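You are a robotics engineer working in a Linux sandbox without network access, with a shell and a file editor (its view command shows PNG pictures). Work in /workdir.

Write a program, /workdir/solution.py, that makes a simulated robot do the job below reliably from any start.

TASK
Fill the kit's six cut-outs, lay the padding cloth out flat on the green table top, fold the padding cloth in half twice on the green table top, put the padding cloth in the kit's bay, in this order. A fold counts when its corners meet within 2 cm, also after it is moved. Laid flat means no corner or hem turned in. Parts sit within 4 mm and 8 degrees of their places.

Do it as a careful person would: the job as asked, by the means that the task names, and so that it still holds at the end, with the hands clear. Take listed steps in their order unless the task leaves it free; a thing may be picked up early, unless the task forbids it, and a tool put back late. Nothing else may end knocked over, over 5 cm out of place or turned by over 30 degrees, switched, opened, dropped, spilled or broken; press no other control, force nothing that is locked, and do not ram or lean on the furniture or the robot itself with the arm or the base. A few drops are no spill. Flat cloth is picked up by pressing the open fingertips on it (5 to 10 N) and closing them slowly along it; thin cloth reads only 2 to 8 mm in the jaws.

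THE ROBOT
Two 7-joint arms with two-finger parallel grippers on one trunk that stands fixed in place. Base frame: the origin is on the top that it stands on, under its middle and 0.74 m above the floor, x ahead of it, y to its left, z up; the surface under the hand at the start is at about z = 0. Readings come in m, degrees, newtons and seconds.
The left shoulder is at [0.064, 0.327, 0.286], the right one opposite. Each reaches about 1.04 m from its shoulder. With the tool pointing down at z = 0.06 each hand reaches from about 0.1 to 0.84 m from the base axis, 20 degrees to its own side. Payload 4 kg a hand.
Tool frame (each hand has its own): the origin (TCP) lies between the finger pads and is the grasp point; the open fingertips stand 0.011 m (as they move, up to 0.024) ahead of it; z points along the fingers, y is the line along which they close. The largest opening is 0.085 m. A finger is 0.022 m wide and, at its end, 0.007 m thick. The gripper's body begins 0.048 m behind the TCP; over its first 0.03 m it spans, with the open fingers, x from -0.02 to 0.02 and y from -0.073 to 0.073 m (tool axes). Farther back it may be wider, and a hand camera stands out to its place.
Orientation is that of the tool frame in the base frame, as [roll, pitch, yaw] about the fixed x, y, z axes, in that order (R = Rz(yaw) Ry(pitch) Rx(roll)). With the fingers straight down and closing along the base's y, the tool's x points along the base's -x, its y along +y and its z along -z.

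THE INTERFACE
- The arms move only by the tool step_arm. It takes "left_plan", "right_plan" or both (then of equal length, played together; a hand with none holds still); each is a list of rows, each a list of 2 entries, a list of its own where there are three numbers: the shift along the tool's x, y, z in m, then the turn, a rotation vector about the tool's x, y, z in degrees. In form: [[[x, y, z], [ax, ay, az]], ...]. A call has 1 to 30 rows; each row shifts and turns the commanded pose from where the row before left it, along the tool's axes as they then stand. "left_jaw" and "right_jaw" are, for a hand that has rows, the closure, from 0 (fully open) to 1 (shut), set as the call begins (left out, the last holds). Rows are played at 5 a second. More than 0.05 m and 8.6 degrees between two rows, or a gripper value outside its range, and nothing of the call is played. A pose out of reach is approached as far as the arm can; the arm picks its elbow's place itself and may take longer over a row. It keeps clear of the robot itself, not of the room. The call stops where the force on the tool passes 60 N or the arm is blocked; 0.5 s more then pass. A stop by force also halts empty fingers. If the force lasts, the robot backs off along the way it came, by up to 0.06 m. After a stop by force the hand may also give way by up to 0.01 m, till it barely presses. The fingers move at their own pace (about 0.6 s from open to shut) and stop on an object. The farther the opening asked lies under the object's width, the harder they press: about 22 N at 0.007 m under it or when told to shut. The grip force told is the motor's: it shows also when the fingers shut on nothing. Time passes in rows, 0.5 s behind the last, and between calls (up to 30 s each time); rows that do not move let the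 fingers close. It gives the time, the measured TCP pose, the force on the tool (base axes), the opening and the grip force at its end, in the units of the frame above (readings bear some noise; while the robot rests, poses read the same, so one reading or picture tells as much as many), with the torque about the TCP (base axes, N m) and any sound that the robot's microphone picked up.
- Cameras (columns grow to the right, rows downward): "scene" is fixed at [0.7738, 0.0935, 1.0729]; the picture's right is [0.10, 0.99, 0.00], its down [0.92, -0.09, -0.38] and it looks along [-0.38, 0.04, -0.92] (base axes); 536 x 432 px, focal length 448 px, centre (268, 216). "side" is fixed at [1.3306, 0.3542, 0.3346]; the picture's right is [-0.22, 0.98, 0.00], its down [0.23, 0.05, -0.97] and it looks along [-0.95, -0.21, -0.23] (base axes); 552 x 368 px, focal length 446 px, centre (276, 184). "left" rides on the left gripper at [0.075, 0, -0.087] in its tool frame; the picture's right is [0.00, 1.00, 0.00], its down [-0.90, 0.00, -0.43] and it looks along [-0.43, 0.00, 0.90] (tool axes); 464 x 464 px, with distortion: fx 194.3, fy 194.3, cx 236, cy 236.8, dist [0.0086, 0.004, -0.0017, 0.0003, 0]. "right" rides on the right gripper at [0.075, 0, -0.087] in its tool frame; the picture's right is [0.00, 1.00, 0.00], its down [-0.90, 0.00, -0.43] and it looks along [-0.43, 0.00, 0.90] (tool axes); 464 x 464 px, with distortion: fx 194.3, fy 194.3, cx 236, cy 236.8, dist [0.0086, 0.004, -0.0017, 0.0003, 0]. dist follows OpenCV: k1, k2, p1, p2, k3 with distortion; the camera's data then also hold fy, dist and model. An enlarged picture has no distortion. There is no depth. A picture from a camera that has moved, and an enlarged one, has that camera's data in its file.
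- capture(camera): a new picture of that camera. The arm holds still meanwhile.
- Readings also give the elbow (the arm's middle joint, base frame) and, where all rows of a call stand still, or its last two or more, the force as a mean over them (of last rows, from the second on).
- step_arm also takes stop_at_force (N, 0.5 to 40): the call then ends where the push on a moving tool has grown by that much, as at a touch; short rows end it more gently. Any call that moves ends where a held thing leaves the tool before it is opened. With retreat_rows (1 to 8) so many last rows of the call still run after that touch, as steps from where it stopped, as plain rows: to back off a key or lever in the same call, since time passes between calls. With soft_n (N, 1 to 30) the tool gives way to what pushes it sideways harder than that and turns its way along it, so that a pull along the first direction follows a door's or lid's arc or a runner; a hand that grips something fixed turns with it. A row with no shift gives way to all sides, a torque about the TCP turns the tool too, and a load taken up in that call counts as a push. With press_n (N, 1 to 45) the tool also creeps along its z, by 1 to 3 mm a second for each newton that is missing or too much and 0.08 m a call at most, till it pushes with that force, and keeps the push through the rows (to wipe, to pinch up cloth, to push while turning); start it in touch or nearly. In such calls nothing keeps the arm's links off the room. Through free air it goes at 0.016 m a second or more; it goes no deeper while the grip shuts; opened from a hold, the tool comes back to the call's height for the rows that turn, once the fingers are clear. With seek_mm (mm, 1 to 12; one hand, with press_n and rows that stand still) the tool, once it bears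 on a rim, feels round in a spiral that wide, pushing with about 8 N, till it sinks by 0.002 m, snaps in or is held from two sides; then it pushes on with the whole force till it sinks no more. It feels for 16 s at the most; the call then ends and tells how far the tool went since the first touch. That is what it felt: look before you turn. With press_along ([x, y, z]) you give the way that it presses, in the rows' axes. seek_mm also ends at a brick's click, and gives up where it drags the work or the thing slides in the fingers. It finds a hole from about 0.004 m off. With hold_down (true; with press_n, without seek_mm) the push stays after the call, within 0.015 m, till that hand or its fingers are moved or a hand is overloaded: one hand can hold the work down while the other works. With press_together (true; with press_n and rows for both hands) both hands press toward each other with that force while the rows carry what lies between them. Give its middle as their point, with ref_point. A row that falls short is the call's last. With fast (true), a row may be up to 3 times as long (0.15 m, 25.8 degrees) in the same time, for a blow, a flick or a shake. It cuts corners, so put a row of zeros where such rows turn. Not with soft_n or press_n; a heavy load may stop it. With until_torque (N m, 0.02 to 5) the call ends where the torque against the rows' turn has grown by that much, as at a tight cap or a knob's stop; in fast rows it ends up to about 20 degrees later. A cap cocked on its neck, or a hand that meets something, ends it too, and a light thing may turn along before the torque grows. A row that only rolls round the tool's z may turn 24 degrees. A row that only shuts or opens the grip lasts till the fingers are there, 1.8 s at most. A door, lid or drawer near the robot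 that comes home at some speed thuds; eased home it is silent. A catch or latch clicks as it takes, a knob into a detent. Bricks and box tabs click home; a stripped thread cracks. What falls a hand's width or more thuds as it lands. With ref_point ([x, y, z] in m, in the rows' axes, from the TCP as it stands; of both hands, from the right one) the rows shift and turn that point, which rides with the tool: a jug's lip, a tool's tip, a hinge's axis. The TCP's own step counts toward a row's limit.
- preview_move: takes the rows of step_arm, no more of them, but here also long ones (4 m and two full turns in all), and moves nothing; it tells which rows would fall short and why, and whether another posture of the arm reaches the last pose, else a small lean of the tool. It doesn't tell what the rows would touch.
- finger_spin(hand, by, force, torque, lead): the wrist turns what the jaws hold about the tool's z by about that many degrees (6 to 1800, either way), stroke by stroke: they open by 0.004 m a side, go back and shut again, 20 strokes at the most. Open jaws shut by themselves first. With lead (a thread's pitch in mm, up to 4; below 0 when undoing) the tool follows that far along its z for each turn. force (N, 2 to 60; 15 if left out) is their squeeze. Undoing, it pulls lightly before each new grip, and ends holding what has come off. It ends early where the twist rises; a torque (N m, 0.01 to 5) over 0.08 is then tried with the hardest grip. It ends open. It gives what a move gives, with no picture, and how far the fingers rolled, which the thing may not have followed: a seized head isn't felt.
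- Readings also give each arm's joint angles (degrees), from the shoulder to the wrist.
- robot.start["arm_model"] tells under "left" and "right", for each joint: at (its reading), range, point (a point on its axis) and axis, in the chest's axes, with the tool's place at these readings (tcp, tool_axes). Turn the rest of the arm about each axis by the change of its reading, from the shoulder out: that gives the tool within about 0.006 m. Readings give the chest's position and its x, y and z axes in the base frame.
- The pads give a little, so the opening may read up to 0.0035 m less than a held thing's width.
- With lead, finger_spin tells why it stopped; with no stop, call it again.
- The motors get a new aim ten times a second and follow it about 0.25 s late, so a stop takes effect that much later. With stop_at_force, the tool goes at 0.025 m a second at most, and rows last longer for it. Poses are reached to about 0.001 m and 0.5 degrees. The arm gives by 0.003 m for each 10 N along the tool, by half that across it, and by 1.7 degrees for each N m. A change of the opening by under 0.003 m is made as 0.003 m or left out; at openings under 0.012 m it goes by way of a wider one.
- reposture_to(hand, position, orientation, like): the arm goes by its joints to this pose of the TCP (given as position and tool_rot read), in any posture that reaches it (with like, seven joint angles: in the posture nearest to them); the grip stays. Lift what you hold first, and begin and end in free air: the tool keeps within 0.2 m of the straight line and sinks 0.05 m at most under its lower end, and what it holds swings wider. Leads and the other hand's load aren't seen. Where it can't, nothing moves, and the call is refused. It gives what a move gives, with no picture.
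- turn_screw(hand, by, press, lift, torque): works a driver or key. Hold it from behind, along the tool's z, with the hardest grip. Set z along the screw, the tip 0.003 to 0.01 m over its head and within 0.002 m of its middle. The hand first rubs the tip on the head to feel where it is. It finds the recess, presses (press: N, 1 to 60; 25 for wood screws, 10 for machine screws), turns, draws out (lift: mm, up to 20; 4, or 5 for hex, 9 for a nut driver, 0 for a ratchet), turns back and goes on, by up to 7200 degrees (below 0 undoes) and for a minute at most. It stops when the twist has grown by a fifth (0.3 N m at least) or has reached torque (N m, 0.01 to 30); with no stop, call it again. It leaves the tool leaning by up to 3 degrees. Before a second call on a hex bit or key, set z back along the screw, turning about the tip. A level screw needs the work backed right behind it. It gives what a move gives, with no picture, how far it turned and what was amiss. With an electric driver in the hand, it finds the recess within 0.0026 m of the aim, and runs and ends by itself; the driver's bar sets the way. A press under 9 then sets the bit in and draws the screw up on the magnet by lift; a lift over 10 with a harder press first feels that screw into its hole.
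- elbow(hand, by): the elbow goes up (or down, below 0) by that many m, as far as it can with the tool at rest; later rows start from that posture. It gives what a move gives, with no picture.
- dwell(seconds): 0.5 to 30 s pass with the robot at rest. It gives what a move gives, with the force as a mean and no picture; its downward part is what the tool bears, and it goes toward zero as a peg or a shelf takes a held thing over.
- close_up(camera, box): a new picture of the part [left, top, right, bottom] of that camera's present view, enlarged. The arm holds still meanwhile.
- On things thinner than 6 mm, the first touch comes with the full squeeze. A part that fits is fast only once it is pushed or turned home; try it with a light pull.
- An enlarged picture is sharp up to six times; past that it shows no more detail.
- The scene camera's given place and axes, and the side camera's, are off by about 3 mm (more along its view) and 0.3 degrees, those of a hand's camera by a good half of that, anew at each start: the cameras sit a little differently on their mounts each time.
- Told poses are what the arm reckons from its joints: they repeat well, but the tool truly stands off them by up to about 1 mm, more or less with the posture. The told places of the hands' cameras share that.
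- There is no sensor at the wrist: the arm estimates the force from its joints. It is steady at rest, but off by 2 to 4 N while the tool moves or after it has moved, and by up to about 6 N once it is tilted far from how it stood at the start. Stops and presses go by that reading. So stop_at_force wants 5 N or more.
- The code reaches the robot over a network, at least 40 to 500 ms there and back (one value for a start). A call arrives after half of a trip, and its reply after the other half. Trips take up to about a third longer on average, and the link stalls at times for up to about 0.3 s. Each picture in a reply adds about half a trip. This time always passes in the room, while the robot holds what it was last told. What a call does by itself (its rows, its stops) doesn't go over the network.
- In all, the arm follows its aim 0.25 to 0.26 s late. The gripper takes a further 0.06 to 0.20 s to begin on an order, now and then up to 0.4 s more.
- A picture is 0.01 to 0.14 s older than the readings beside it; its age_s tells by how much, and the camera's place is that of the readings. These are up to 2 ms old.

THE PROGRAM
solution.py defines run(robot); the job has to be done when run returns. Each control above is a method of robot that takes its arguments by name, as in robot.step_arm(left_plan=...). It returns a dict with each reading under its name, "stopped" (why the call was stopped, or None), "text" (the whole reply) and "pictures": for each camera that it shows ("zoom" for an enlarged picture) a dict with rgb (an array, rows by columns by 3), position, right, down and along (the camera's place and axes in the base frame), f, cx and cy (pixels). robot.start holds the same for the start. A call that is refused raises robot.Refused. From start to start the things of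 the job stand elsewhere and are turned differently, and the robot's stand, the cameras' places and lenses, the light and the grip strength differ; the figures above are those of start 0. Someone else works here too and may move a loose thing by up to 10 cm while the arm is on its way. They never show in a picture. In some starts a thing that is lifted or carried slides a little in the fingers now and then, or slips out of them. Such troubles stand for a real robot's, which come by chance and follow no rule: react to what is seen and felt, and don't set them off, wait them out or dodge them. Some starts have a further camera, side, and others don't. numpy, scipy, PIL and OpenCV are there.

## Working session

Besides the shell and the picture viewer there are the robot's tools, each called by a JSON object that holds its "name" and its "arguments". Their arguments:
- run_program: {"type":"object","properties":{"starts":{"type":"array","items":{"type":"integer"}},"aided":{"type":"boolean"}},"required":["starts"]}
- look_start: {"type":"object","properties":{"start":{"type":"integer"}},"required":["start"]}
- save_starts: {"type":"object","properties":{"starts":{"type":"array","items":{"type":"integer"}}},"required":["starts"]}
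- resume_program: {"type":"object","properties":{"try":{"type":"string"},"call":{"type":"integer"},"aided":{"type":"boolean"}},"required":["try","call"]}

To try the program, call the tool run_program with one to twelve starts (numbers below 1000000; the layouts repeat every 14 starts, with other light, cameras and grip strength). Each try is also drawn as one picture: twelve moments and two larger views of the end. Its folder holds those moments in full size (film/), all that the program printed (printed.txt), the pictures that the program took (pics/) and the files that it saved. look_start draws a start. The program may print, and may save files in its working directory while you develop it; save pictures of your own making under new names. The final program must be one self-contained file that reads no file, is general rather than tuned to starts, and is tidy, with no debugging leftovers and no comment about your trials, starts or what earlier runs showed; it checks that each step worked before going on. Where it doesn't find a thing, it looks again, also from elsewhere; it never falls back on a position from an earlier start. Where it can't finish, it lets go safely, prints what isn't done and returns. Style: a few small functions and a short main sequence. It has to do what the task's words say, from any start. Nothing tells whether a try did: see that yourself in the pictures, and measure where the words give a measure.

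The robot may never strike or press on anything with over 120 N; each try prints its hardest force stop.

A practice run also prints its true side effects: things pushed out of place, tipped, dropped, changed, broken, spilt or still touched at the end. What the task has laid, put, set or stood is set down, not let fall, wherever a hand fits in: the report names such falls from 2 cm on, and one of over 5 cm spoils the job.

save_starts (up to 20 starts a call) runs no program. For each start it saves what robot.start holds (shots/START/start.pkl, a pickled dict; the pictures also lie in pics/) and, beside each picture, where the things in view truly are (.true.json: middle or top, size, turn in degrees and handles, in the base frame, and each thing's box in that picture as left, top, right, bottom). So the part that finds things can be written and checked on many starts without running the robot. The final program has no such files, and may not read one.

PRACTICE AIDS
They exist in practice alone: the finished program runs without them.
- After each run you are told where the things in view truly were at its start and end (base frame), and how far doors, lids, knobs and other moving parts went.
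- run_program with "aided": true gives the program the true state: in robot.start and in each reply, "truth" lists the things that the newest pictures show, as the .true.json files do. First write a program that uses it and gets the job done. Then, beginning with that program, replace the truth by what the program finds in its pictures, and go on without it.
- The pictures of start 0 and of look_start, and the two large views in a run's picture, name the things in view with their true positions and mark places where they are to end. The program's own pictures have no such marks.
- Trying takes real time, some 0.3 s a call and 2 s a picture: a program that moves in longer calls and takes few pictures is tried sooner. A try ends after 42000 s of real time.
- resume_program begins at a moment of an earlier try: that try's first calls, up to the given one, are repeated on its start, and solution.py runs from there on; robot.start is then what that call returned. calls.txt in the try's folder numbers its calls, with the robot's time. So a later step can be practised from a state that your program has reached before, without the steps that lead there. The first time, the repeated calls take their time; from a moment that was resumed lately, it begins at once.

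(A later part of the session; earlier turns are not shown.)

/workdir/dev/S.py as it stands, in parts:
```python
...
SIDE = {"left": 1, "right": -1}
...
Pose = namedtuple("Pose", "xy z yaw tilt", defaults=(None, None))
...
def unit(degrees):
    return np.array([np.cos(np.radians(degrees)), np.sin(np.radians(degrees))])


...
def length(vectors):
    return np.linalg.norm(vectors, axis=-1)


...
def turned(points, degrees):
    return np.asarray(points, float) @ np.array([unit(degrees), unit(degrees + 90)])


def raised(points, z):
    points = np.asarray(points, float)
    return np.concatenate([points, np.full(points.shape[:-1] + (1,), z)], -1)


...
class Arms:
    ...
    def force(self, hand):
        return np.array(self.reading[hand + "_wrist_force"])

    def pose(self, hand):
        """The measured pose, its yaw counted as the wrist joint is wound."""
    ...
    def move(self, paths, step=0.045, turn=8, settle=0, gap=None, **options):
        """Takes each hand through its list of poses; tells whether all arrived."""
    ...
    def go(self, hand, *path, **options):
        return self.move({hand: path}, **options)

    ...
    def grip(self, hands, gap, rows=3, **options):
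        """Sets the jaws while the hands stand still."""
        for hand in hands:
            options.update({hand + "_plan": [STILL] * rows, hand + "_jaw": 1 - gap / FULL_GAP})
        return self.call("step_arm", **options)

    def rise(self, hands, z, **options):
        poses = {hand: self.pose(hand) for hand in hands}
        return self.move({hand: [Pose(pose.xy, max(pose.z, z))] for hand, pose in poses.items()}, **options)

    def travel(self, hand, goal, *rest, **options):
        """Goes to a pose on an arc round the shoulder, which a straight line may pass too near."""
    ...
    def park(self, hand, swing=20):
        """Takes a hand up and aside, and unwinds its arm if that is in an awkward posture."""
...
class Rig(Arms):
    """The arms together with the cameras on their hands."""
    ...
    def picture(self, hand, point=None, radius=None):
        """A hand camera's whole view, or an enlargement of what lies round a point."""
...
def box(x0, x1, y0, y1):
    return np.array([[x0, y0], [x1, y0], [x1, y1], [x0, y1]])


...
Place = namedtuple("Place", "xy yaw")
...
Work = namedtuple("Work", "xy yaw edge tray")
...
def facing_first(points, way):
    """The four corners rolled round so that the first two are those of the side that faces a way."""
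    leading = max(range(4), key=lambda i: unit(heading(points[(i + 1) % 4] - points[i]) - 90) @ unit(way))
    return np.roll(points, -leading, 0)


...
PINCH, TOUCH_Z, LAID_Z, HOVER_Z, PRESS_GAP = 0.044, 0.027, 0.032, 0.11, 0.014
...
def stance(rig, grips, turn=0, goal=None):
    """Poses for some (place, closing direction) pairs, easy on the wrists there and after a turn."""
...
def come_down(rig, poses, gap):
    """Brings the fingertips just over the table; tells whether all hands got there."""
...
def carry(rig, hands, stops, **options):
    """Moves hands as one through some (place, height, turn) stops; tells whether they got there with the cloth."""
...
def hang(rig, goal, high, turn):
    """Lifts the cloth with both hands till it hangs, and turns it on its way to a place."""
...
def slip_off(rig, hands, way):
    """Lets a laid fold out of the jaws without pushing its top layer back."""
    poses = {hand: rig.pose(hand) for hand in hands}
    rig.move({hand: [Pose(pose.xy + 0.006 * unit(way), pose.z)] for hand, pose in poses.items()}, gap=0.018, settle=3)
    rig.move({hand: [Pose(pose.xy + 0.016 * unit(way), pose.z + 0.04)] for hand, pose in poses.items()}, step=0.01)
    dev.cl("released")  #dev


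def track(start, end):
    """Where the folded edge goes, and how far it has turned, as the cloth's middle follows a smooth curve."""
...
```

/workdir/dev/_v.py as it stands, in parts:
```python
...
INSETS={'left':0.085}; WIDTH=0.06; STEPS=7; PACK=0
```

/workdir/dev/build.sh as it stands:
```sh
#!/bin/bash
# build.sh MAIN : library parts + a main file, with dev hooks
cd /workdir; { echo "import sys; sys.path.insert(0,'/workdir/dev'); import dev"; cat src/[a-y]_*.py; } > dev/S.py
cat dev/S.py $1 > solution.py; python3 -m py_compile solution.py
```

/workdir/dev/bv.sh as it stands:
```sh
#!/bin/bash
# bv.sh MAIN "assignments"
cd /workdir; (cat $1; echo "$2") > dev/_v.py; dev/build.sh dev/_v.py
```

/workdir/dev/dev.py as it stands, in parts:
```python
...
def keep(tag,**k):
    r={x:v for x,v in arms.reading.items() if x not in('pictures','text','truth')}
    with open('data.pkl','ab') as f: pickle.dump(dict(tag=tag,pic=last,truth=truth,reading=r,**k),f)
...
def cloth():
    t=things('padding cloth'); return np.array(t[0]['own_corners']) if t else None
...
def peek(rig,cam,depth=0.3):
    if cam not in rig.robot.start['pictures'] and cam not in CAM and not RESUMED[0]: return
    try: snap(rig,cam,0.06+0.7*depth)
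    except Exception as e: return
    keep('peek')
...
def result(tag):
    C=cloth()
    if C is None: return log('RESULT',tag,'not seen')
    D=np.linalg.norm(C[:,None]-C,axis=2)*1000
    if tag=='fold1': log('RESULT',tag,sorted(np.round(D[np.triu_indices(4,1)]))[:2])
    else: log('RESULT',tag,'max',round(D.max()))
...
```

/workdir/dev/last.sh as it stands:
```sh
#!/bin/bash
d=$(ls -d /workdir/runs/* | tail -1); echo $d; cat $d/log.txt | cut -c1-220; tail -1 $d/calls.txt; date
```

View /workdir/dev/m1.png

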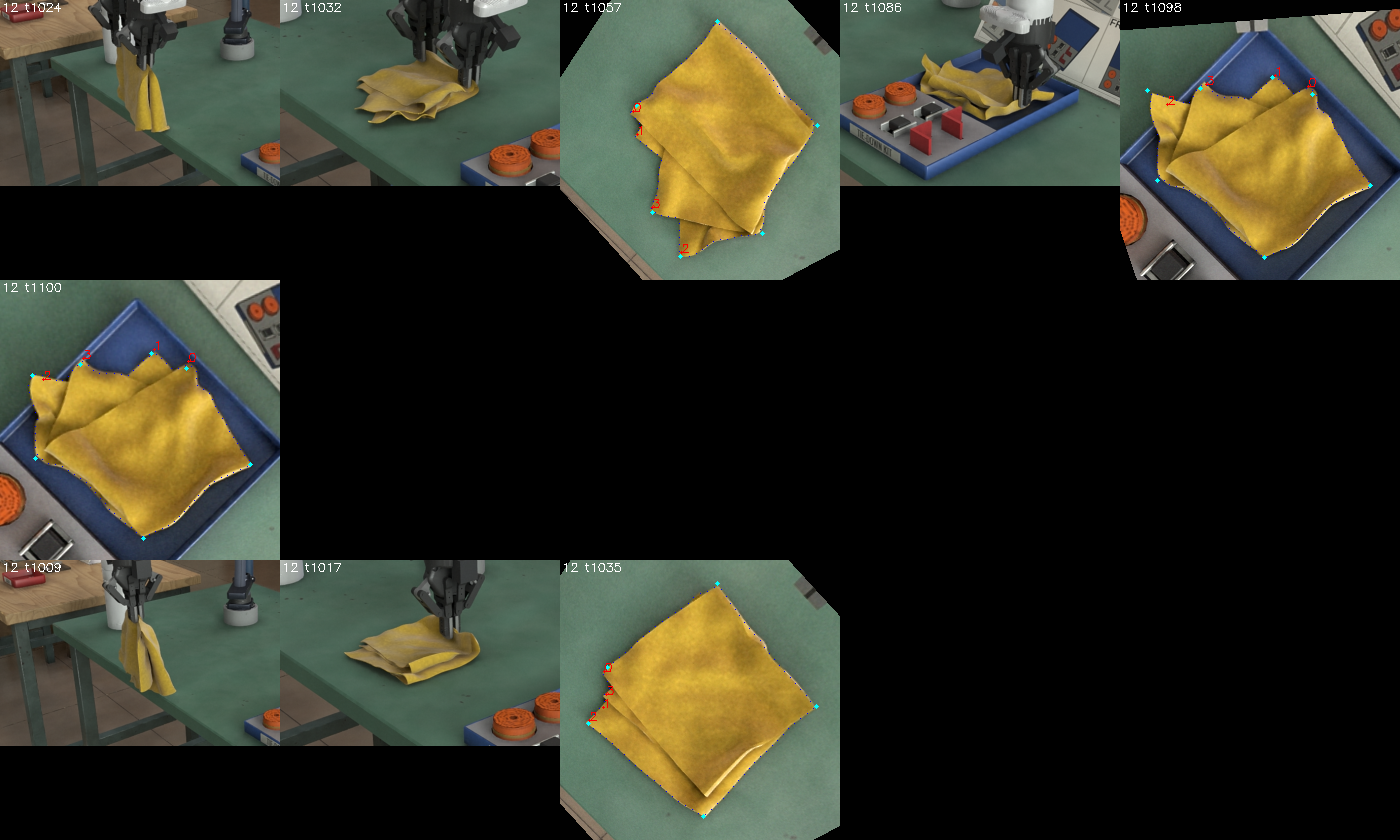

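```bash
cd /workdir; cat dev/x17.py; for r in 064 065 066 067 069; do echo == $r; grep -E "fold at|pressed|pinched|hang|gaps|laid|RESULT|try|VAR" runs/${r}_start12/log.txt | cut -c1-170; done
```

```text
def meas(rig,tag,near,r):
    o=survey(rig,near,r); F=frame(o); dev.cl(tag); dev.result(tag); R=cv2.minAreaRect(np.float32(o)*1000)
    dev.log('frame',np.round(sides(F)*1000),'rect',np.round(R[1]),'missing',[round(1000*length(o-q).min()) for q in F],'calls',dev.N)
    return F
def run(robot):
    rig=Rig(robot); dev.RESUMED[0]=True; dev.YAW[0]=45
    rig.park('right'); rig.park('left')
    V=[(0.048,8,0.014),(0.06,8,0.014),(0.07,8,0.014),(0.048,8,0.024),(0.06,10,0.024),(0.06,5,0.014)]
    for k in range(18):
        w,f,inset=V[(k+k//6)%6]
        if k%6==0: F=meas(rig,'fold1',dev.uv(0.3,-0.125),0.22)
        C=dev.cloth(); a,b=C[1,:2],C[0,:2]; n=unit(heading(b-a)+90)
        xy=a+(b-a)*(0.5,0.25,0.75,0.4167,0.5833,0.333)[k%6]+inset*n
        pose=stance(rig,{'left':(xy,heading(b-a))})
        come_down(rig,pose,w); d0=dev.cloth()
        rig.grip(['left'],w,rows=5,press_n=f); Fz=[]
        for gap in np.linspace(w,0.005,8)[1:]:
            rig.grip(['left'],gap,rows=2,press_n=f); Fz.append((round(rig.gap('left')*1000),round(rig.force('left')[2])))
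        p=rig.pose('left'); rig.go('left',p._replace(z=p.z+0.0022)); rig.grip(['left'],0,rows=4); g0=rig.gap('left')
        d1=dev.cloth(); top=dev.things('padding cloth')[0]['top_z']
        rig.go('left',p._replace(z=0.07),step=0.012,settle=3); g1=rig.gap('left'); d2=dev.cloth()
        L=lambda d,i,j:round(1000*length(d[i,:2]-d[j,:2]))
        dev.log('T',k,w,f,inset,'gaps',g0,g1,'gathered top',L(d0,0,1)-L(d1,0,1),'low',L(d0,2,3)-L(d1,2,3),'lifted',L(d0,0,1)-L(d2,0,1),L(d0,2,3)-L(d2,2,3),'ridge',top,'len',L(d0,0,1),L(d0,2,3),Fz if k<6 else '')
        rig.go('left',p,step=0.012); rig.grip(['left'],0.004,rows=3,press_n=6)
        for gap in (0.02,0.04,0.06,0.07): rig.grip(['left'],gap,rows=2,press_n=6)
        rig.rise(['left'],0.08)
== 064
  887 RESULT flat max 441
  887 fold at [0.3575 0.0761] -134.9 [n [-153. -151.  160.  157.] e [-157.  156.  153. -158.]]
  902   pressed [[left 0.0227 8.8 [-0.2828 -0.001 ]] [right 0.0226 9.5 [-0.2814 -0.2843]]]
  914   pinched [[left 0.0024 22.6 0.0256 [0.4556 0.1727] 225.2] [right 0.0024 22.8 0.0257 [ 0.2611 -0.0191] 225.2]]
  914   # pinched (464 -339 2) (151 -333 8) (153 -57 12) (467 -63 10) open 0.89 top 0.017 sides [313 276 314 277] diag [420 416]
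  918   gaps [0.0024 0.0024]
  918   # hang (462 -324 11) (149 -309 13) (153 -287 15) (462 -299 13) open 0.08 top 0.169 sides [314 22 309 25] diag [312 313]
  923   # laid (462 -206 11) (148 -204 13) (147 -201 1) (462 -206 5) open 0.5 top 0.023 sides [314 12 315 6] diag [316 313]
  945 RESULT fold1 [6 13]
  945 fold at [0.3088 0.1241] 134.9 [n [ 156. -157. -160.  156.] e [-74. -73. -70. -74.]]
  985 RESULT fold2 max 316
  993   pressed [[left 0.0223 8.4 [0.3548 0.3523]]]
 1004   pinched [[left 0.0029 22.5 0.0262 [0.417  0.2301] 134.6]]
 1004   # pinched (481 -181 30) (173 -204 13) (170 -202 1) (484 -184 3) open 0.49 top 0.031 sides [310 12 314 27] diag [312 312]
 1024 RESULT bay max 303
== 065
  955 RESULT fold1 [6 13]
  963   pressed [[left 0.0231 8.1 [-0.3511  0.356 ]]]
  974   pinched [[left 0.0048 22.8 0.0262 [0.3096 0.1237] 134.5]]
  974   # pinched (420 -229 13) (176 -210 13) (173 -208 1) (420 -229 5) open 0.42 top 0.043 sides [245 13 248 8] diag [249 245]
  978   gaps [0.0048]
  978   # hang (231 -190 37) (164 -188 23) (176 -196 20) (194 -206 30) open 0.09 top 0.177 sides [68 15 23 40] diag [57 36]
  983   # laid (346 -226 7) (301 -193 16) (300 -197 3) (314 -205 6) open 0.28 top 0.029 sides [56 13 17 38] diag [54 21]
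  998 RESULT fold2 max 56
 1006   pressed [[left 0.0235 7.5 [0.1001 0.4359]]]
 1021   pinched [[left 0.0068 8.3 0.0273 [0.4026 0.2364] 140.7]]
 1021   # pinched (354 -222 7) (313 -187 15) (310 -190 2) (325 -199 6) open 0.28 top 0.022 sides [55 14 17 37] diag [54 19]
 1041 RESULT bay max 45
== 066
  888 RESULT flat max 441
  888 fold at [0.3573 0.0761] -134.9 [n [-154. -151.  160.  157.] e [-157.  156.  153. -158.]]
  903   pressed [[left 0.0227 8 [-0.2828 -0.1414]] [right 0.023 8.7 [ 0.0712 -0.0702]]]
  918   pinched [[left 0.0024 22.6 0.0257 [0.4541 0.1733] 224.9] [right 0.004 3.4 0.0259 [ 0.2616 -0.019 ] 225.2]]
  918   # pinched (465 -337 2) (151 -333 8) (153 -57 12) (467 -61 10) open 0.89 top 0.017 sides [314 276 313 277] diag [419 417]
  923   gaps [0.0024 0.0024]
  923   # hang (455 -416 13) (143 -392 13) (146 -367 17) (454 -380 14) open 0.1 top 0.169 sides [313 25 308 35] diag [313 311]
  928   # laid (458 -290 11) (145 -291 13) (143 -288 1) (457 -289 5) open 0.49 top 0.023 sides [313 12 315 6] diag [316 313]
  950 RESULT fold1 [6 12]
  950 fold at [0.3661 0.059 ] 135.5 [n [ 157. -157. -158.  156.] e [-74. -73. -70. -73.]]
  962   pressed [[left 0.0233 8.7 [-3.7025  3.6512]] [right 0.0238 8.1 [ 3.5118 -3.8467]]]
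  979   pinched [[left 0.0035 22.9 0.0268 [0.3194 0.1046] 135.3] [right 0.0064 11.7 0.0271 [0.414  0.0139] 135.8]]
  979   # pinched (443 -285 12) (166 -285 13) (163 -286 1) (443 -284 5) open 0.45 top 0.022 sides [277 13 281 7] diag [281 277]
  984   gaps [0.0035 0.0059]
  984   # hang (175 -298 14) (146 -305 15) (158 -299 7) (159 -298 7) open 0.07 top 0.171 sides [31 16 2 18] diag [19 17]
  989   # laid (281 -292 5) (261 -286 18) (257 -287 4) (260 -282 1) open 0.25 top 0.029 sides [24 14 6 24] diag [24 18]
 1011 RESULT fold2 max 25
 1018   pressed [[left 0.0229 8.2 [0.0938 0.6642]]]
 1034   pinched [[left 0.0059 7.9 0.0271 [0.4142 0.146 ] 145.7]]
 1034   # pinched (290 -291 5) (272 -285 17) (268 -286 4) (269 -281 1) open 0.26 top 0.022 sides [22 14 7 23] diag [22 17]
 1056 RESULT bay max 18
== 067
  888 RESULT flat max 441
  888 fold at [0.3573 0.0761] -134.9 -0.1444 [n [-154. -151.  160.  157.] e [-157.  156.  153. -158.]]
  903   pressed [[left 0.0227 8.8 [-0.1399 -0.2836]] [right 0.0228 7.6 [-0.0707  0.0707]]]
  918   pinched [[left 0.0035 2.1 0.0256 [0.4547 0.1726] 225.4] [right 0.0024 15.7 0.0258 [ 0.2618 -0.0208] 224.9]]
  918   # pinched (463 -340 2) (150 -337 8) (153 -59 13) (467 -64 10) open 0.9 top 0.018 sides [313 278 313 277] diag [419 418]
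  924   # hang (456 -448 31) (142 -429 34) (146 -408 38) (454 -421 33) open 0.09 top 0.19 sides [315 22 308 26] diag [312 312]
  932   # laid (456 -320 9) (143 -320 12) (140 -318 1) (455 -318 5) open 0.48 top 0.023 sides [313 11 315 5] diag [316 313]
  952 RESULT fold1 [5 11]
  952 fold at [0.3861 0.0371] 135 -89.98 [n [ 157. -156. -159.  156.] e [-73. -73. -71. -71.]]
  985 RESULT fold2 max 316
  994   pressed [[left 0.0224 7.6 [0.2144 0.6356]]]
 1005   pinched [[left 0.0024 23.5 0.026 [0.4926 0.1425] 135.1]]
 1005   # pinched (479 -309 1) (165 -320 12) (161 -318 1) (474 -303 1) open 0.51 top 0.018 sides [314 12 314 7] diag [318 310]
 1028 RESULT bay max 364
== 069
  956 RESULT fold1 [6 13]
  979 T 0 0.048 8 0.014 gaps 0.0035 0.0035 gathered top 43 low 43 lifted 69 68 ridge 0.018 len 313 316 [[40 8] [36 9] [29 10] [23 9] [16 7] [11 8] [5 10]]
 1010 T 1 0.06 8 0.014 gaps 0.0035 0.0035 gathered top 54 low 43 lifted 54 70 ridge 0.02 len 281 282 [[50 10] [43 9] [34 8] [28 8] [19 8] [13 8] [6 7]]
 1046 T 2 0.07 8 0.014 gaps 0.0048 0.0048 gathered top 22 low 20 lifted 37 51 ridge 0.031 len 256 257 [[62 8] [53 8] [43 9] [34 7] [23 7] [14 8] [6 9]]
 1082 T 3 0.048 8 0.024 gaps 0.0059 0.0044 gathered top 40 low 13 lifted 53 30 ridge 0.034 len 249 174 [[40 9] [35 8] [29 8] [22 9] [16 9] [11 8] [9 9]]
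 1118 T 4 0.06 10 0.024 gaps 0.0064 0.0059 gathered top 68 low 37 lifted 96 46 ridge 0.039 len 250 197 [[53 10] [44 11] [36 11] [27 10] [20 10] [12 10] [6 10]]
 1153 T 5 0.06 5 0.014 gaps 0.0048 0.0048 gathered top 33 low 19 lifted 53 34 ridge 0.029 len 244 211 [[52 6] [43 4] [34 5] [27 6] [18 7] [12 6] [5 6]]
 1176 RESULT fold1 [23 67]
 1200 T 6 0.06 8 0.014 gaps 0.0024 0.0024 gathered top 47 low 35 lifted 75 44 ridge 0.039 len 241 212 
 1234 T 7 0.07 8 0.014 gaps 0.0059 0.0059 gathered top 28 low 31 lifted 32 60 ridge 0.031 len 233 203 
 1265 T 8 0.048 8 0.024 gaps 0.0079 0.0077 gathered top 23 low 4 lifted 42 15 ridge 0.028 len 232 195 
 1297 T 9 0.06 10 0.024 gaps 0.0053 0.0053 gathered top 44 low 8 lifted 61 22 ridge 0.036 len 220 171 
 1330 T 10 0.06 5 0.014 gaps 0.0024 0.0024 gathered top 48 low 14 lifted 67 18 ridge 0.036 len 236 202 
 1361 T 11 0.048 8 0.014 gaps 0.0015 0.0015 gathered top 17 low 8 lifted 29 9 ridge 0.028 len 232 206 
 1383 RESULT fold1 [28 77]
 1407 T 12 0.07 8 0.014 gaps 0.0029 0.0029 gathered top 77 low 30 lifted 101 43 ridge 0.044 len 244 219 
 1445 T 13 0.048 8 0.024 gaps 0.0055 0.0053 gathered top 17 low 12 lifted 31 27 ridge 0.026 len 228 216 
 1481 T 14 0.06 10 0.024 gaps 0.0064 0.0048 gathered top 33 low -4 lifted 53 -1 ridge 0.033 len 242 217 
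 1512 T 15 0.06 5 0.014 gaps 0.002 0.002 gathered top 44 low 22 lifted 75 34 ridge 0.04 len 235 205 
 1543 T 16 0.048 8 0.014 gaps 0.0015 0.0015 gathered top 11 low 2 lifted 16 2 ridge 0.036 len 225 197 
 1574 T 17 0.06 8 0.014 gaps 0.0015 0.0015 gathered top 37 low 16 lifted 64 17 ridge 0.031 len 238 203 
```

```bash
cd /workdir; cat > dev/x19.py <<'E'

def own(rig,h,r=0.05):
    p=rig.pose(h); rig.picture(h,raised(p.xy,p.z-0.02),r); dev.keep('peek')
def run(robot):
    rig=Rig(robot); dev.RESUMED[0]=True; dev.YAW[0]=45
    tray=Place(np.array([0.594,0.311]),45); edge=Place(np.array([0.4843,-0.1228]),135); work=Work(np.array([0.3461,0.079]),45,edge,tray)
    a,b,c,d=facing_first(np.array([0.3493,0.0885])+turned(box(-0.159,0.159,-0.08,0.08),0.35),180)
    end=Place(edge.xy+0.15*unit(edge.yaw),edge.yaw)
    centre=(a+b+c+d)/4; line=90.35
    turn, beyond = edge.yaw - 90 - line, edge.xy - 0.03 * unit(edge.yaw)
    poses = stance(rig, {hand: (centre + SIDE[hand] * (0.08 - inset) * unit(line), line + 90) for hand, inset in INSETS.items()}, turn, edge.xy)
    stops = [(beyond, 0.05, 0)] + [(xy, 0.05, by) for xy, by in track(edge, end)]
    stops[-1] = stops[-1][0], LAID_Z, stops[-1][2]
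    come_down(rig,poses,WIDTH); dev.log(INSETS,WIDTH,STEPS,FORCE)
    L=lambda i,j:round(1000*length(dev.cloth()[i,:2]-dev.cloth()[j,:2]))
    rig.grip(SIDE,WIDTH,rows=6,press_n=FORCE); own(rig,'right'); G=[]
    for k,gap in enumerate(np.linspace(WIDTH,0.005,STEPS+1)[1:]):
        rig.grip(SIDE,gap,rows=2,press_n=FORCE); G.append((round(rig.gap('right')*1000),round(rig.force('right')[2]),L(0,1),L(2,3)))
        if k in (STEPS//3,2*STEPS//3-1,STEPS-1): own(rig,'right')
    dev.log(G)
    if RISE: rig.move({hand: [rig.pose(hand)._replace(z=rig.pose(hand).z + RISE)] for hand in SIDE})
    rig.grip(SIDE,0,rows=4); dev.cl('pinched')
    rig.rise(SIDE,0.06,step=0.012); own(rig,'right')
    hang(rig,beyond,0.2,turn); carry(rig,SIDE,stops,step=0.015,settle=1); slip_off(rig,SIDE,end.yaw); dev.result('fold2'); dev.peek(rig,'side',0.12)
E
dev/bv.sh dev/x19.py "INSETS={'left':0.018,'right':0.018}; WIDTH=0.048; STEPS=12; FORCE=15; RISE=0.0022"
```

```text
(no output)
```

{"name": "resume_program", "arguments": {"try": "070_start12", "call": 503, "aided": true}}

```text
start 12: the program ran to its end; ended at 1029 s after 35 calls; force stops 0; side effects: none; picture: runs/073_start12/film.png
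truly, at the start (base frame, m): lashing coil middle [0.582, 0.028, 0.013], turned 34.0 degrees; small cam buckle middle [0.339, 0.238, 0.01], turned -117.0 degrees; edge guard middle [0.484, 0.169, 0.018], turned 58.0 degrees; lashing coil middle [0.416, 0.09, 0.013], turned 34.0 degrees; small cam buckle middle [0.384, -0.038, 0.01], turned 72.0 degrees; edge guard middle [0.272, 0.083, 0.018], turned -133.0 degrees; padding cloth middle [0.203, -0.084, 0.022], its own corners [[0.136, -0.167, 0.007], [0.233, -0.132, 0.001], [0.299, -0.092, 0.001], [0.157, -0.015, 0.001]], 21% lying open; green table top top [0.276, 0.163, 0.0], turned 45.0 degrees; kit's bay top [0.54, 0.365, 0.004], turned 45.0 degrees; leaflet middle [0.383, 0.561, 0.133], turned 41.0 degrees; kit tray middle [0.594, 0.311, 0.012], turned 45.0 degrees
truly, at the end (base frame, m): lashing coil middle [0.647, 0.165, 0.029], turned 19.0 degrees; small cam buckle middle [0.698, 0.216, 0.026], turned 45.0 degrees; edge guard middle [0.746, 0.264, 0.034], turned 45.0 degrees; lashing coil middle [0.598, 0.214, 0.029], turned 19.0 degrees; small cam buckle middle [0.649, 0.265, 0.026], turned 45.0 degrees; edge guard middle [0.697, 0.311, 0.034], turned 45.0 degrees; padding cloth middle [0.41, -0.002, 0.005], its own corners [[0.342, -0.12, 0.006], [0.349, -0.116, 0.001], [0.568, -0.012, 0.009], [0.548, -0.036, 0.006]], 38% lying open; green table top top [0.276, 0.163, 0.0], turned 45.0 degrees; kit's bay top [0.54, 0.365, 0.004], turned 45.0 degrees; kit tray middle [0.594, 0.311, 0.012], turned 45.0 degrees
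```

```bash
cd /workdir; dev/last.sh | grep -v preview; dev/bv.sh dev/x19.py "INSETS={'left':0.018,'right':0.018}; WIDTH=0.048; STEPS=12; FORCE=4; RISE=0.0"
```

```text
/workdir/runs/073_start12
  984 {left:0.018 right:0.018} 0.048 12 15
 1006 [[44 17 309 313] [41 14 306 310] [37 15 301 304] [35 16 300 304] [29 13 294 306] [27 12 293 306] [23 16 289 305] [20 15 286 303] [16 16 282 302] [12 14 279 302] [9 14 274 303] [6 22 269 304]]
 1009   # pinched (350 -339 6) (172 -138 10) (169 -110 1) (371 -339 6) open 0.47 top 0.023 sides [269 30 306 21] diag [292 283]
 1017   gaps [0.002 0.0024]
 1017   # hang (163 -462 48) (177 -433 45) (365 -389 1) (343 -469 -42) open 0.15 top 0.196 sides [32 198 93 201] diag [219 190]
 1029   # released (157 -327 6) (165 -329 1) (393 -410 9) (362 -413 6) open 0.38 top 0.029 sides [9 243 31 222] diag [250 215]
 1029 RESULT fold2 max 250
538 1028.9 s close_up
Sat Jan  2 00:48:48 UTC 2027
```

{"name": "resume_program", "arguments": {"try": "070_start12", "call": 503, "aided": true}}

```text
start 12: the program ran to its end; ended at 1054 s after 34 calls; force stops 0; side effects: none; picture: runs/074_start12/film.png
truly, at the start (base frame, m): lashing coil middle [0.582, 0.028, 0.013], turned 34.0 degrees; small cam buckle middle [0.339, 0.238, 0.01], turned -117.0 degrees; edge guard middle [0.484, 0.169, 0.018], turned 58.0 degrees; lashing coil middle [0.416, 0.09, 0.013], turned 34.0 degrees; small cam buckle middle [0.384, -0.038, 0.01], turned 72.0 degrees; edge guard middle [0.272, 0.083, 0.018], turned -133.0 degrees; padding cloth middle [0.203, -0.084, 0.022], its own corners [[0.136, -0.167, 0.007], [0.233, -0.132, 0.001], [0.299, -0.092, 0.001], [0.157, -0.015, 0.001]], 21% lying open; green table top top [0.276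, 0.163, 0.0], turned 45.0 degrees; kit's bay top [0.54, 0.365, 0.004], turned 45.0 degrees; leaflet middle [0.383, 0.561, 0.133], turned 41.0 degrees; kit tray middle [0.594, 0.311, 0.012], turned 45.0 degrees
truly, at the end (base frame, m): lashing coil middle [0.647, 0.165, 0.029], turned 19.0 degrees; small cam buckle middle [0.698, 0.216, 0.026], turned 45.0 degrees; edge guard middle [0.746, 0.264, 0.034], turned 45.0 degrees; lashing coil middle [0.598, 0.214, 0.029], turned 19.0 degrees; small cam buckle middle [0.649, 0.265, 0.026], turned 45.0 degrees; edge guard middle [0.697, 0.311, 0.034], turned 45.0 degrees; padding cloth middle [0.416, -0.002, 0.006], its own corners [[0.352, -0.122, 0.006], [0.357, -0.122, 0.001], [0.582, 0.005, 0.009], [0.552, -0.005, 0.02]], 37% lying open; green table top top [0.276, 0.163, 0.0], turned 45.0 degrees; kit's bay top [0.54, 0.365, 0.004], turned 45.0 degrees; kit tray middle [0.594, 0.311, 0.012], turned 45.0 degrees
```

```bash
cd /workdir; dev/last.sh | grep -v preview; ROW=1 python3 dev/vw.py 4 350 cloth,peek '07[34]_start12'
```

```text
/workdir/runs/074_start12
  984 {left:0.018 right:0.018} 0.048 12 4
 1032 [[44 4 312 316] [40 4 312 316] [37 4 312 316] [33 4 311 313] [29 4 310 313] [26 4 308 312] [22 4 308 311] [18 4 304 309] [16 5 300 309] [12 2 286 307] [8 3 278 304] [5 4 281 308]]
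 1034   # pinched (362 -335 12) (173 -127 11) (169 -105 1) (371 -336 6) open 0.47 top 0.019 sides [281 24 307 11] diag [300 288]
 1042   gaps [0.002 0.0024]
 1042   # hang (167 -471 46) (176 -436 44) (352 -365 1) (371 -421 1) open 0.15 top 0.195 sides [36 195 59 215] diag [218 200]
 1054   # released (163 -335 6) (166 -339 1) (415 -408 9) (387 -394 20) open 0.37 top 0.036 sides [7 258 33 232] diag [263 228]
 1054 RESULT fold2 max 263
537 1054.1 s close_up
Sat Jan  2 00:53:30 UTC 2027
```

View /workdir/dev/m1.png

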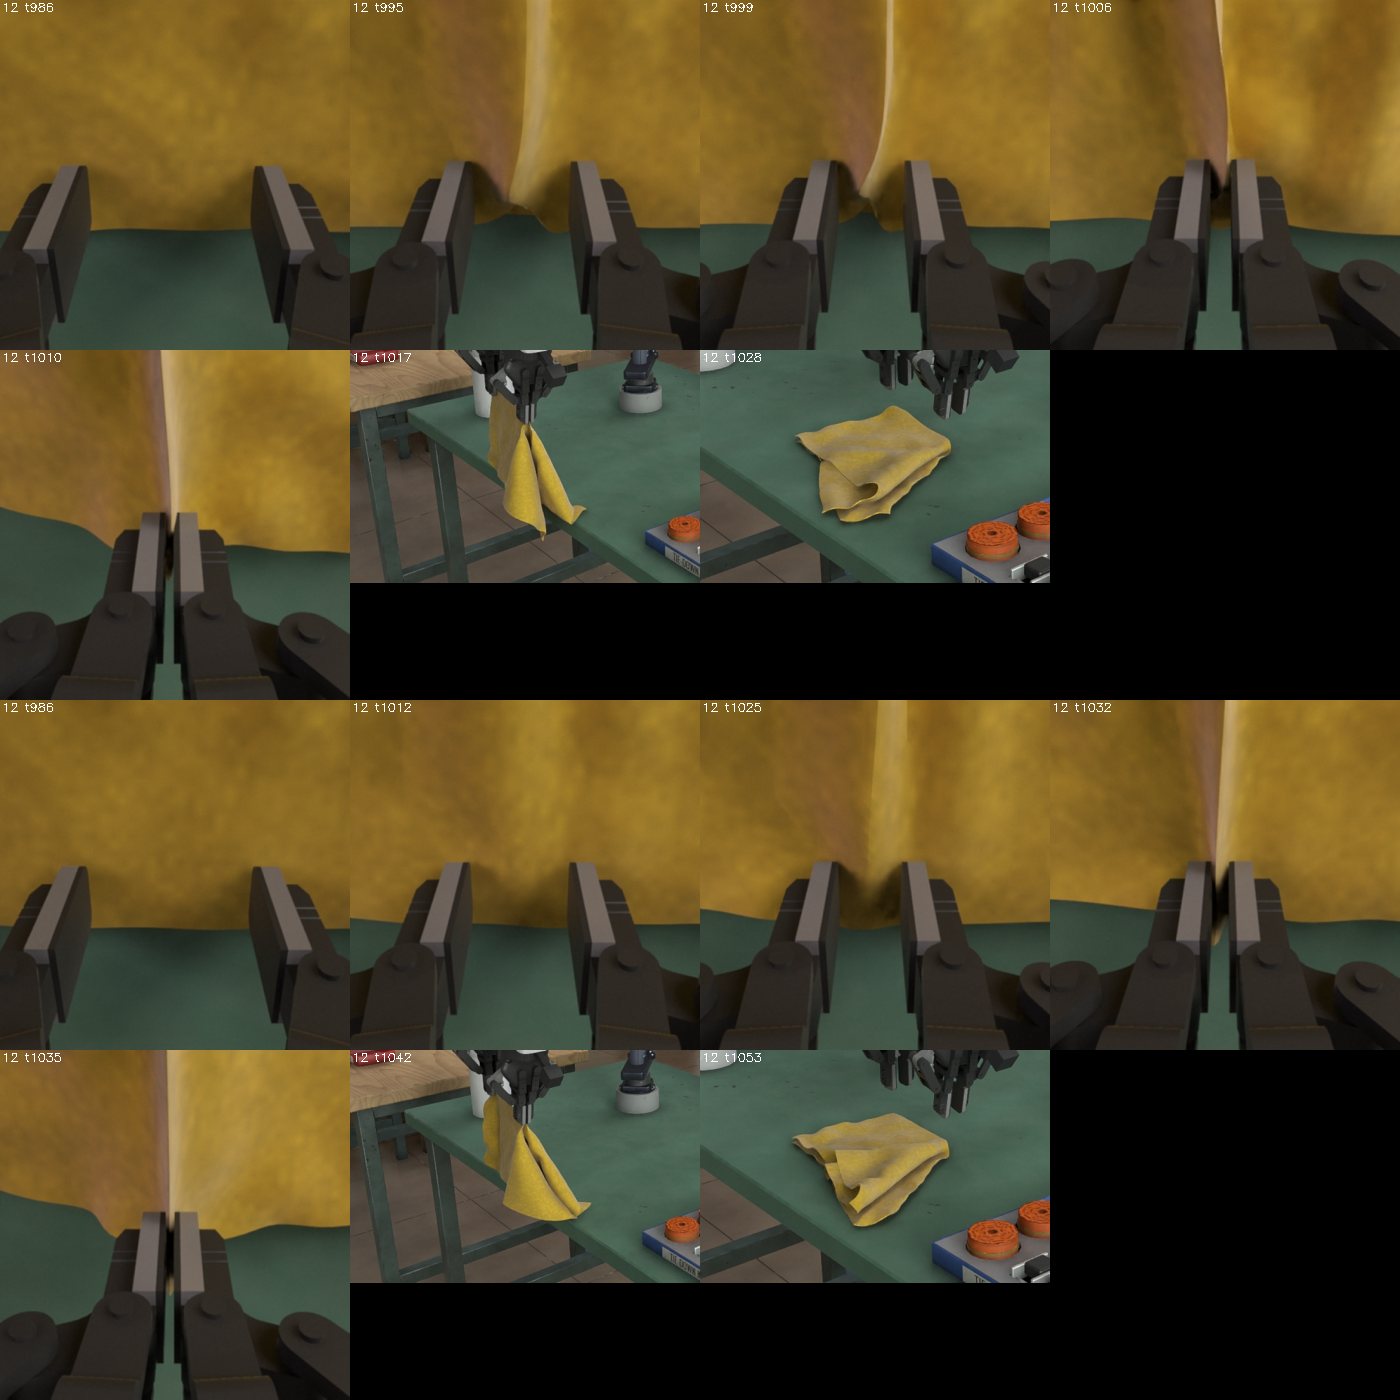

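```bash
cd /workdir; cat > dev/x20.py <<'E'

def run(robot):
    rig=Rig(robot); dev.RESUMED[0]=True; dev.YAW[0]=45
    xy=np.array([0.3493+DX,0.0885-0.08+INSET]); L=lambda i,j:round(1000*length(dev.cloth()[i,:2]-dev.cloth()[j,:2]))
    rig.park('left')
    pose=Pose(xy,TOUCH_Z,270,np.array([0,-LEAN]))
    come_down(rig,{'left':pose},WIDTH)
    rig.travel('right',Pose(xy+(0,-0.16),0.2,90),Pose(xy+(0,-0.14),0.05,90,np.array([0,-35])),gap=0.085)
    def see(): rig.picture('right',raised(xy-(0,INSET),0.01),0.05); dev.keep('peek')
    rig.grip(['left'],WIDTH,rows=6,press_n=FORCE); see(); G=[]
    for k,gap in enumerate(np.linspace(WIDTH,0.005,STEPS+1)[1:]):
        rig.grip(['left'],gap,rows=2,press_n=FORCE); G.append((round(rig.gap('left')*1000),round(rig.force('left')[2]),L(0,1),L(2,3))); see()
    dev.log(G)
    rig.go('left',rig.pose('left')._replace(z=rig.pose('left').z+0.0022)); rig.grip(['left'],0,rows=4); see(); dev.log(rig.gap('left'))
    rig.go('left',rig.pose('left')._replace(z=0.045),step=0.012); see()
E
dev/bv.sh dev/x20.py "DX=0; INSET=0.018; LEAN=0; WIDTH=0.048; STEPS=9; FORCE=8"
```

```text
(no output)
```

{"name": "resume_program", "arguments": {"try": "070_start12", "call": 503, "aided": true}}

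```text
start 12: the program ran to its end; ended at 1012 s after 32 calls; force stops 0; side effects: lk cloth is still touched; picture: runs/075_start12/film.png
truly, at the start (base frame, m): lashing coil middle [0.582, 0.028, 0.013], turned 34.0 degrees; small cam buckle middle [0.339, 0.238, 0.01], turned -117.0 degrees; edge guard middle [0.484, 0.169, 0.018], turned 58.0 degrees; lashing coil middle [0.416, 0.09, 0.013], turned 34.0 degrees; small cam buckle middle [0.384, -0.038, 0.01], turned 72.0 degrees; edge guard middle [0.272, 0.083, 0.018], turned -133.0 degrees; padding cloth middle [0.203, -0.084, 0.022], its own corners [[0.136, -0.167, 0.007], [0.233, -0.132, 0.001], [0.299, -0.092, 0.001], [0.157, -0.015, 0.001]], 21% lying open; green table top top [0.276, 0.163, 0.0], turned 45.0 degrees; kit's bay top [0.54, 0.365, 0.004], turned 45.0 degrees; leaflet middle [0.383, 0.561, 0.133], turned 41.0 degrees; kit tray middle [0.594, 0.311, 0.012], turned 45.0 degrees
truly, at the end (base frame, m): lashing coil middle [0.647, 0.165, 0.029], turned 19.0 degrees; small cam buckle middle [0.698, 0.216, 0.026], turned 45.0 degrees; edge guard middle [0.746, 0.264, 0.034], turned 45.0 degrees; lashing coil middle [0.598, 0.214, 0.029], turned 19.0 degrees; small cam buckle middle [0.649, 0.265, 0.026], turned 45.0 degrees; edge guard middle [0.697, 0.311, 0.034], turned 45.0 degrees; padding cloth middle [0.348, 0.082, 0.005], its own corners [[0.485, -0.004, 0.006], [0.217, -0.004, 0.01], [0.195, 0.01, 0.001], [0.499, 0.009, 0.006]], 49% lying open; green table top top [0.276, 0.163, 0.0], turned 45.0 degrees; kit's bay top [0.54, 0.365, 0.004], turned 45.0 degrees; kit tray middle [0.594, 0.311, 0.012], turned 45.0 degrees
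```

```bash
cd /workdir; dev/last.sh | grep -v preview; ROW=1 python3 dev/vw.py 4 350 cloth,peek '075_start12'
```

```text
/workdir/runs/075_start12
 1007 [[42 8 305 308] [38 8 300 304] [33 7 297 301] [28 7 292 301] [24 8 286 301] [19 8 278 301] [14 9 272 301] [9 8 268 301] [5 9 269 304]]
 1010 0.0024
535 1012.1 s close_up
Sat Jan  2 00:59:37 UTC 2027
```

View /workdir/dev/m1.png

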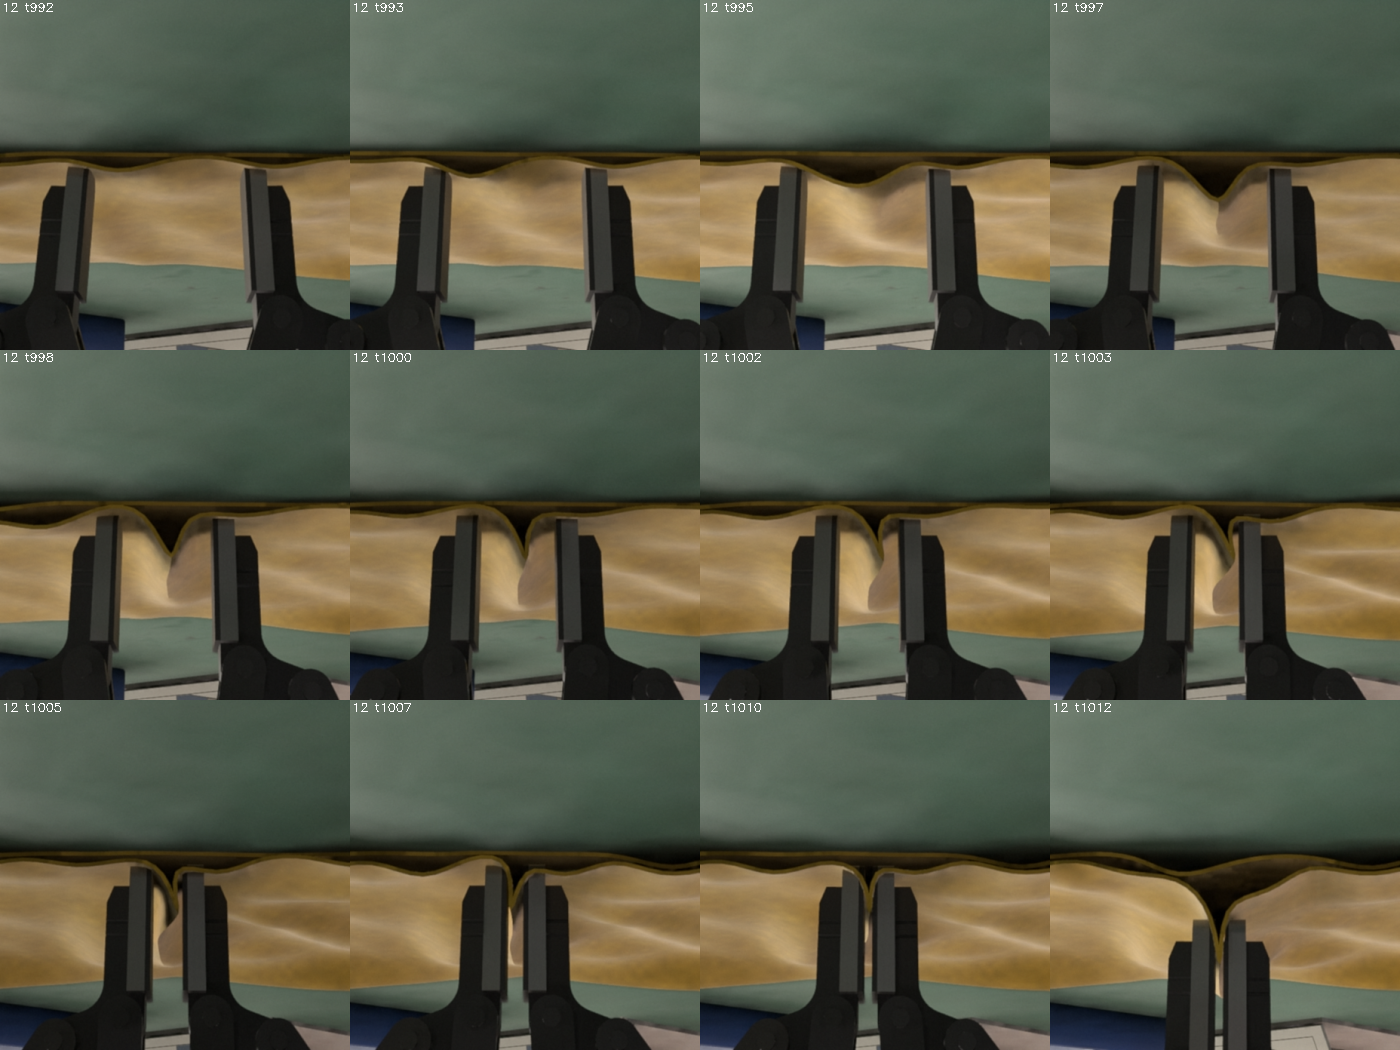

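```bash
cd /workdir; sed -i 's/,0.05); dev.keep/,0.062); dev.keep/' dev/x20.py; dev/bv.sh dev/x20.py "DX=0; INSET=0.014; LEAN=0; WIDTH=0.072; STEPS=9; FORCE=8"
```

```text
(no output)
```

{"name": "resume_program", "arguments": {"try": "070_start12", "call": 503, "aided": true}}

```text
start 12: the program ran to its end; ended at 1016 s after 32 calls; force stops 0; side effects: lk cloth is still touched; picture: runs/076_start12/film.png
truly, at the start (base frame, m): lashing coil middle [0.582, 0.028, 0.013], turned 34.0 degrees; small cam buckle middle [0.339, 0.238, 0.01], turned -117.0 degrees; edge guard middle [0.484, 0.169, 0.018], turned 58.0 degrees; lashing coil middle [0.416, 0.09, 0.013], turned 34.0 degrees; small cam buckle middle [0.384, -0.038, 0.01], turned 72.0 degrees; edge guard middle [0.272, 0.083, 0.018], turned -133.0 degrees; padding cloth middle [0.203, -0.084, 0.022], its own corners [[0.136, -0.167, 0.007], [0.233, -0.132, 0.001], [0.299, -0.092, 0.001], [0.157, -0.015, 0.001]], 21% lying open; green table top top [0.276, 0.163, 0.0], turned 45.0 degrees; kit's bay top [0.54, 0.365, 0.004], turned 45.0 degrees; leaflet middle [0.383, 0.561, 0.133], turned 41.0 degrees; kit tray middle [0.594, 0.311, 0.012], turned 45.0 degrees
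truly, at the end (base frame, m): lashing coil middle [0.647, 0.165, 0.029], turned 19.0 degrees; small cam buckle middle [0.698, 0.216, 0.026], turned 45.0 degrees; edge guard middle [0.746, 0.264, 0.034], turned 45.0 degrees; lashing coil middle [0.598, 0.214, 0.029], turned 19.0 degrees; small cam buckle middle [0.649, 0.265, 0.026], turned 45.0 degrees; edge guard middle [0.697, 0.311, 0.034], turned 45.0 degrees; padding cloth middle [0.349, 0.074, 0.008], its own corners [[0.461, -0.017, 0.011], [0.234, -0.011, 0.012], [0.218, -0.005, 0.001], [0.46, -0.016, 0.005]], 45% lying open; green table top top [0.276, 0.163, 0.0], turned 45.0 degrees; kit's bay top [0.54, 0.365, 0.004], turned 45.0 degrees; kit tray middle [0.594, 0.311, 0.012], turned 45.0 degrees
```

```bash
cd /workdir; dev/last.sh | grep -v preview; dev/bv.sh dev/x20.py "DX=0; INSET=0.012; LEAN=20; WIDTH=0.048; STEPS=9; FORCE=8"
```

```text
/workdir/runs/076_start12
 1007 [[65 8 305 309] [58 5 290 294] [50 9 286 290] [41 10 275 279] [34 9 264 271] [25 9 255 263] [19 8 247 256] [11 10 239 249] [6 8 233 248]]
 1015 0.0053
535 1016.2 s close_up
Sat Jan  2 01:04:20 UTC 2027
```

{"name": "resume_program", "arguments": {"try": "070_start12", "call": 503, "aided": true}}

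```text
start 12: the program ran to its end; ended at 1011 s after 32 calls; force stops 0; side effects: lk cloth is still touched; picture: runs/077_start12/film.png
truly, at the start (base frame, m): lashing coil middle [0.582, 0.028, 0.013], turned 34.0 degrees; small cam buckle middle [0.339, 0.238, 0.01], turned -117.0 degrees; edge guard middle [0.484, 0.169, 0.018], turned 58.0 degrees; lashing coil middle [0.416, 0.09, 0.013], turned 34.0 degrees; small cam buckle middle [0.384, -0.038, 0.01], turned 72.0 degrees; edge guard middle [0.272, 0.083, 0.018], turned -133.0 degrees; padding cloth middle [0.203, -0.084, 0.022], its own corners [[0.136, -0.167, 0.007], [0.233, -0.132, 0.001], [0.299, -0.092, 0.001], [0.157, -0.015, 0.001]], 21% lying open; green table top top [0.276, 0.163, 0.0], turned 45.0 degrees; kit's bay top [0.54, 0.365, 0.004], turned 45.0 degrees; leaflet middle [0.383, 0.561, 0.133], turned 41.0 degrees; kit tray middle [0.594, 0.311, 0.012], turned 45.0 degrees
truly, at the end (base frame, m): lashing coil middle [0.647, 0.165, 0.029], turned 19.0 degrees; small cam buckle middle [0.698, 0.216, 0.026], turned 45.0 degrees; edge guard middle [0.746, 0.264, 0.034], turned 45.0 degrees; lashing coil middle [0.598, 0.214, 0.029], turned 19.0 degrees; small cam buckle middle [0.649, 0.265, 0.026], turned 45.0 degrees; edge guard middle [0.697, 0.311, 0.034], turned 45.0 degrees; padding cloth middle [0.347, 0.078, 0.005], its own corners [[0.468, -0.023, 0.001], [0.226, -0.009, 0.006], [0.194, 0.012, 0.001], [0.498, 0.01, 0.007]], 49% lying open; green table top top [0.276, 0.163, 0.0], turned 45.0 degrees; kit's bay top [0.54, 0.365, 0.004], turned 45.0 degrees; kit tray middle [0.594, 0.311, 0.012], turned 45.0 degrees
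```

```bash
cd /workdir; dev/last.sh | grep -v preview; ROW=1 python3 dev/vw.py 4 350 cloth,peek '07[67]_start12'; python3 - <<'E'
import cv2,numpy as np
a=cv2.imread('/workdir/dev/m1.png'); R=[a[i*350+110:i*350+290][::-1] for i in range(a.shape[0]//350)]; cv2.imwrite('/workdir/dev/m1.png',np.vstack(R))
E
```

```text
/workdir/runs/077_start12
  988    short right 0.1858 [ 0.3493 -0.1195  0.05  ] 90 at [  0.3908  -0.1728   0.2231 102.7      0.0976   0.022 ] [65.1 17 51 109 -15.1 61 -85.2]
 1006 [[42 8 305 309] [38 9 303 307] [33 9 298 304] [28 9 292 304] [23 8 287 304] [18 8 280 304] [14 8 275 304] [9 8 267 304] [6 8 264 303]]
 1009 0.0024
535 1010.8 s close_up
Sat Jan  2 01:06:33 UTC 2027
```

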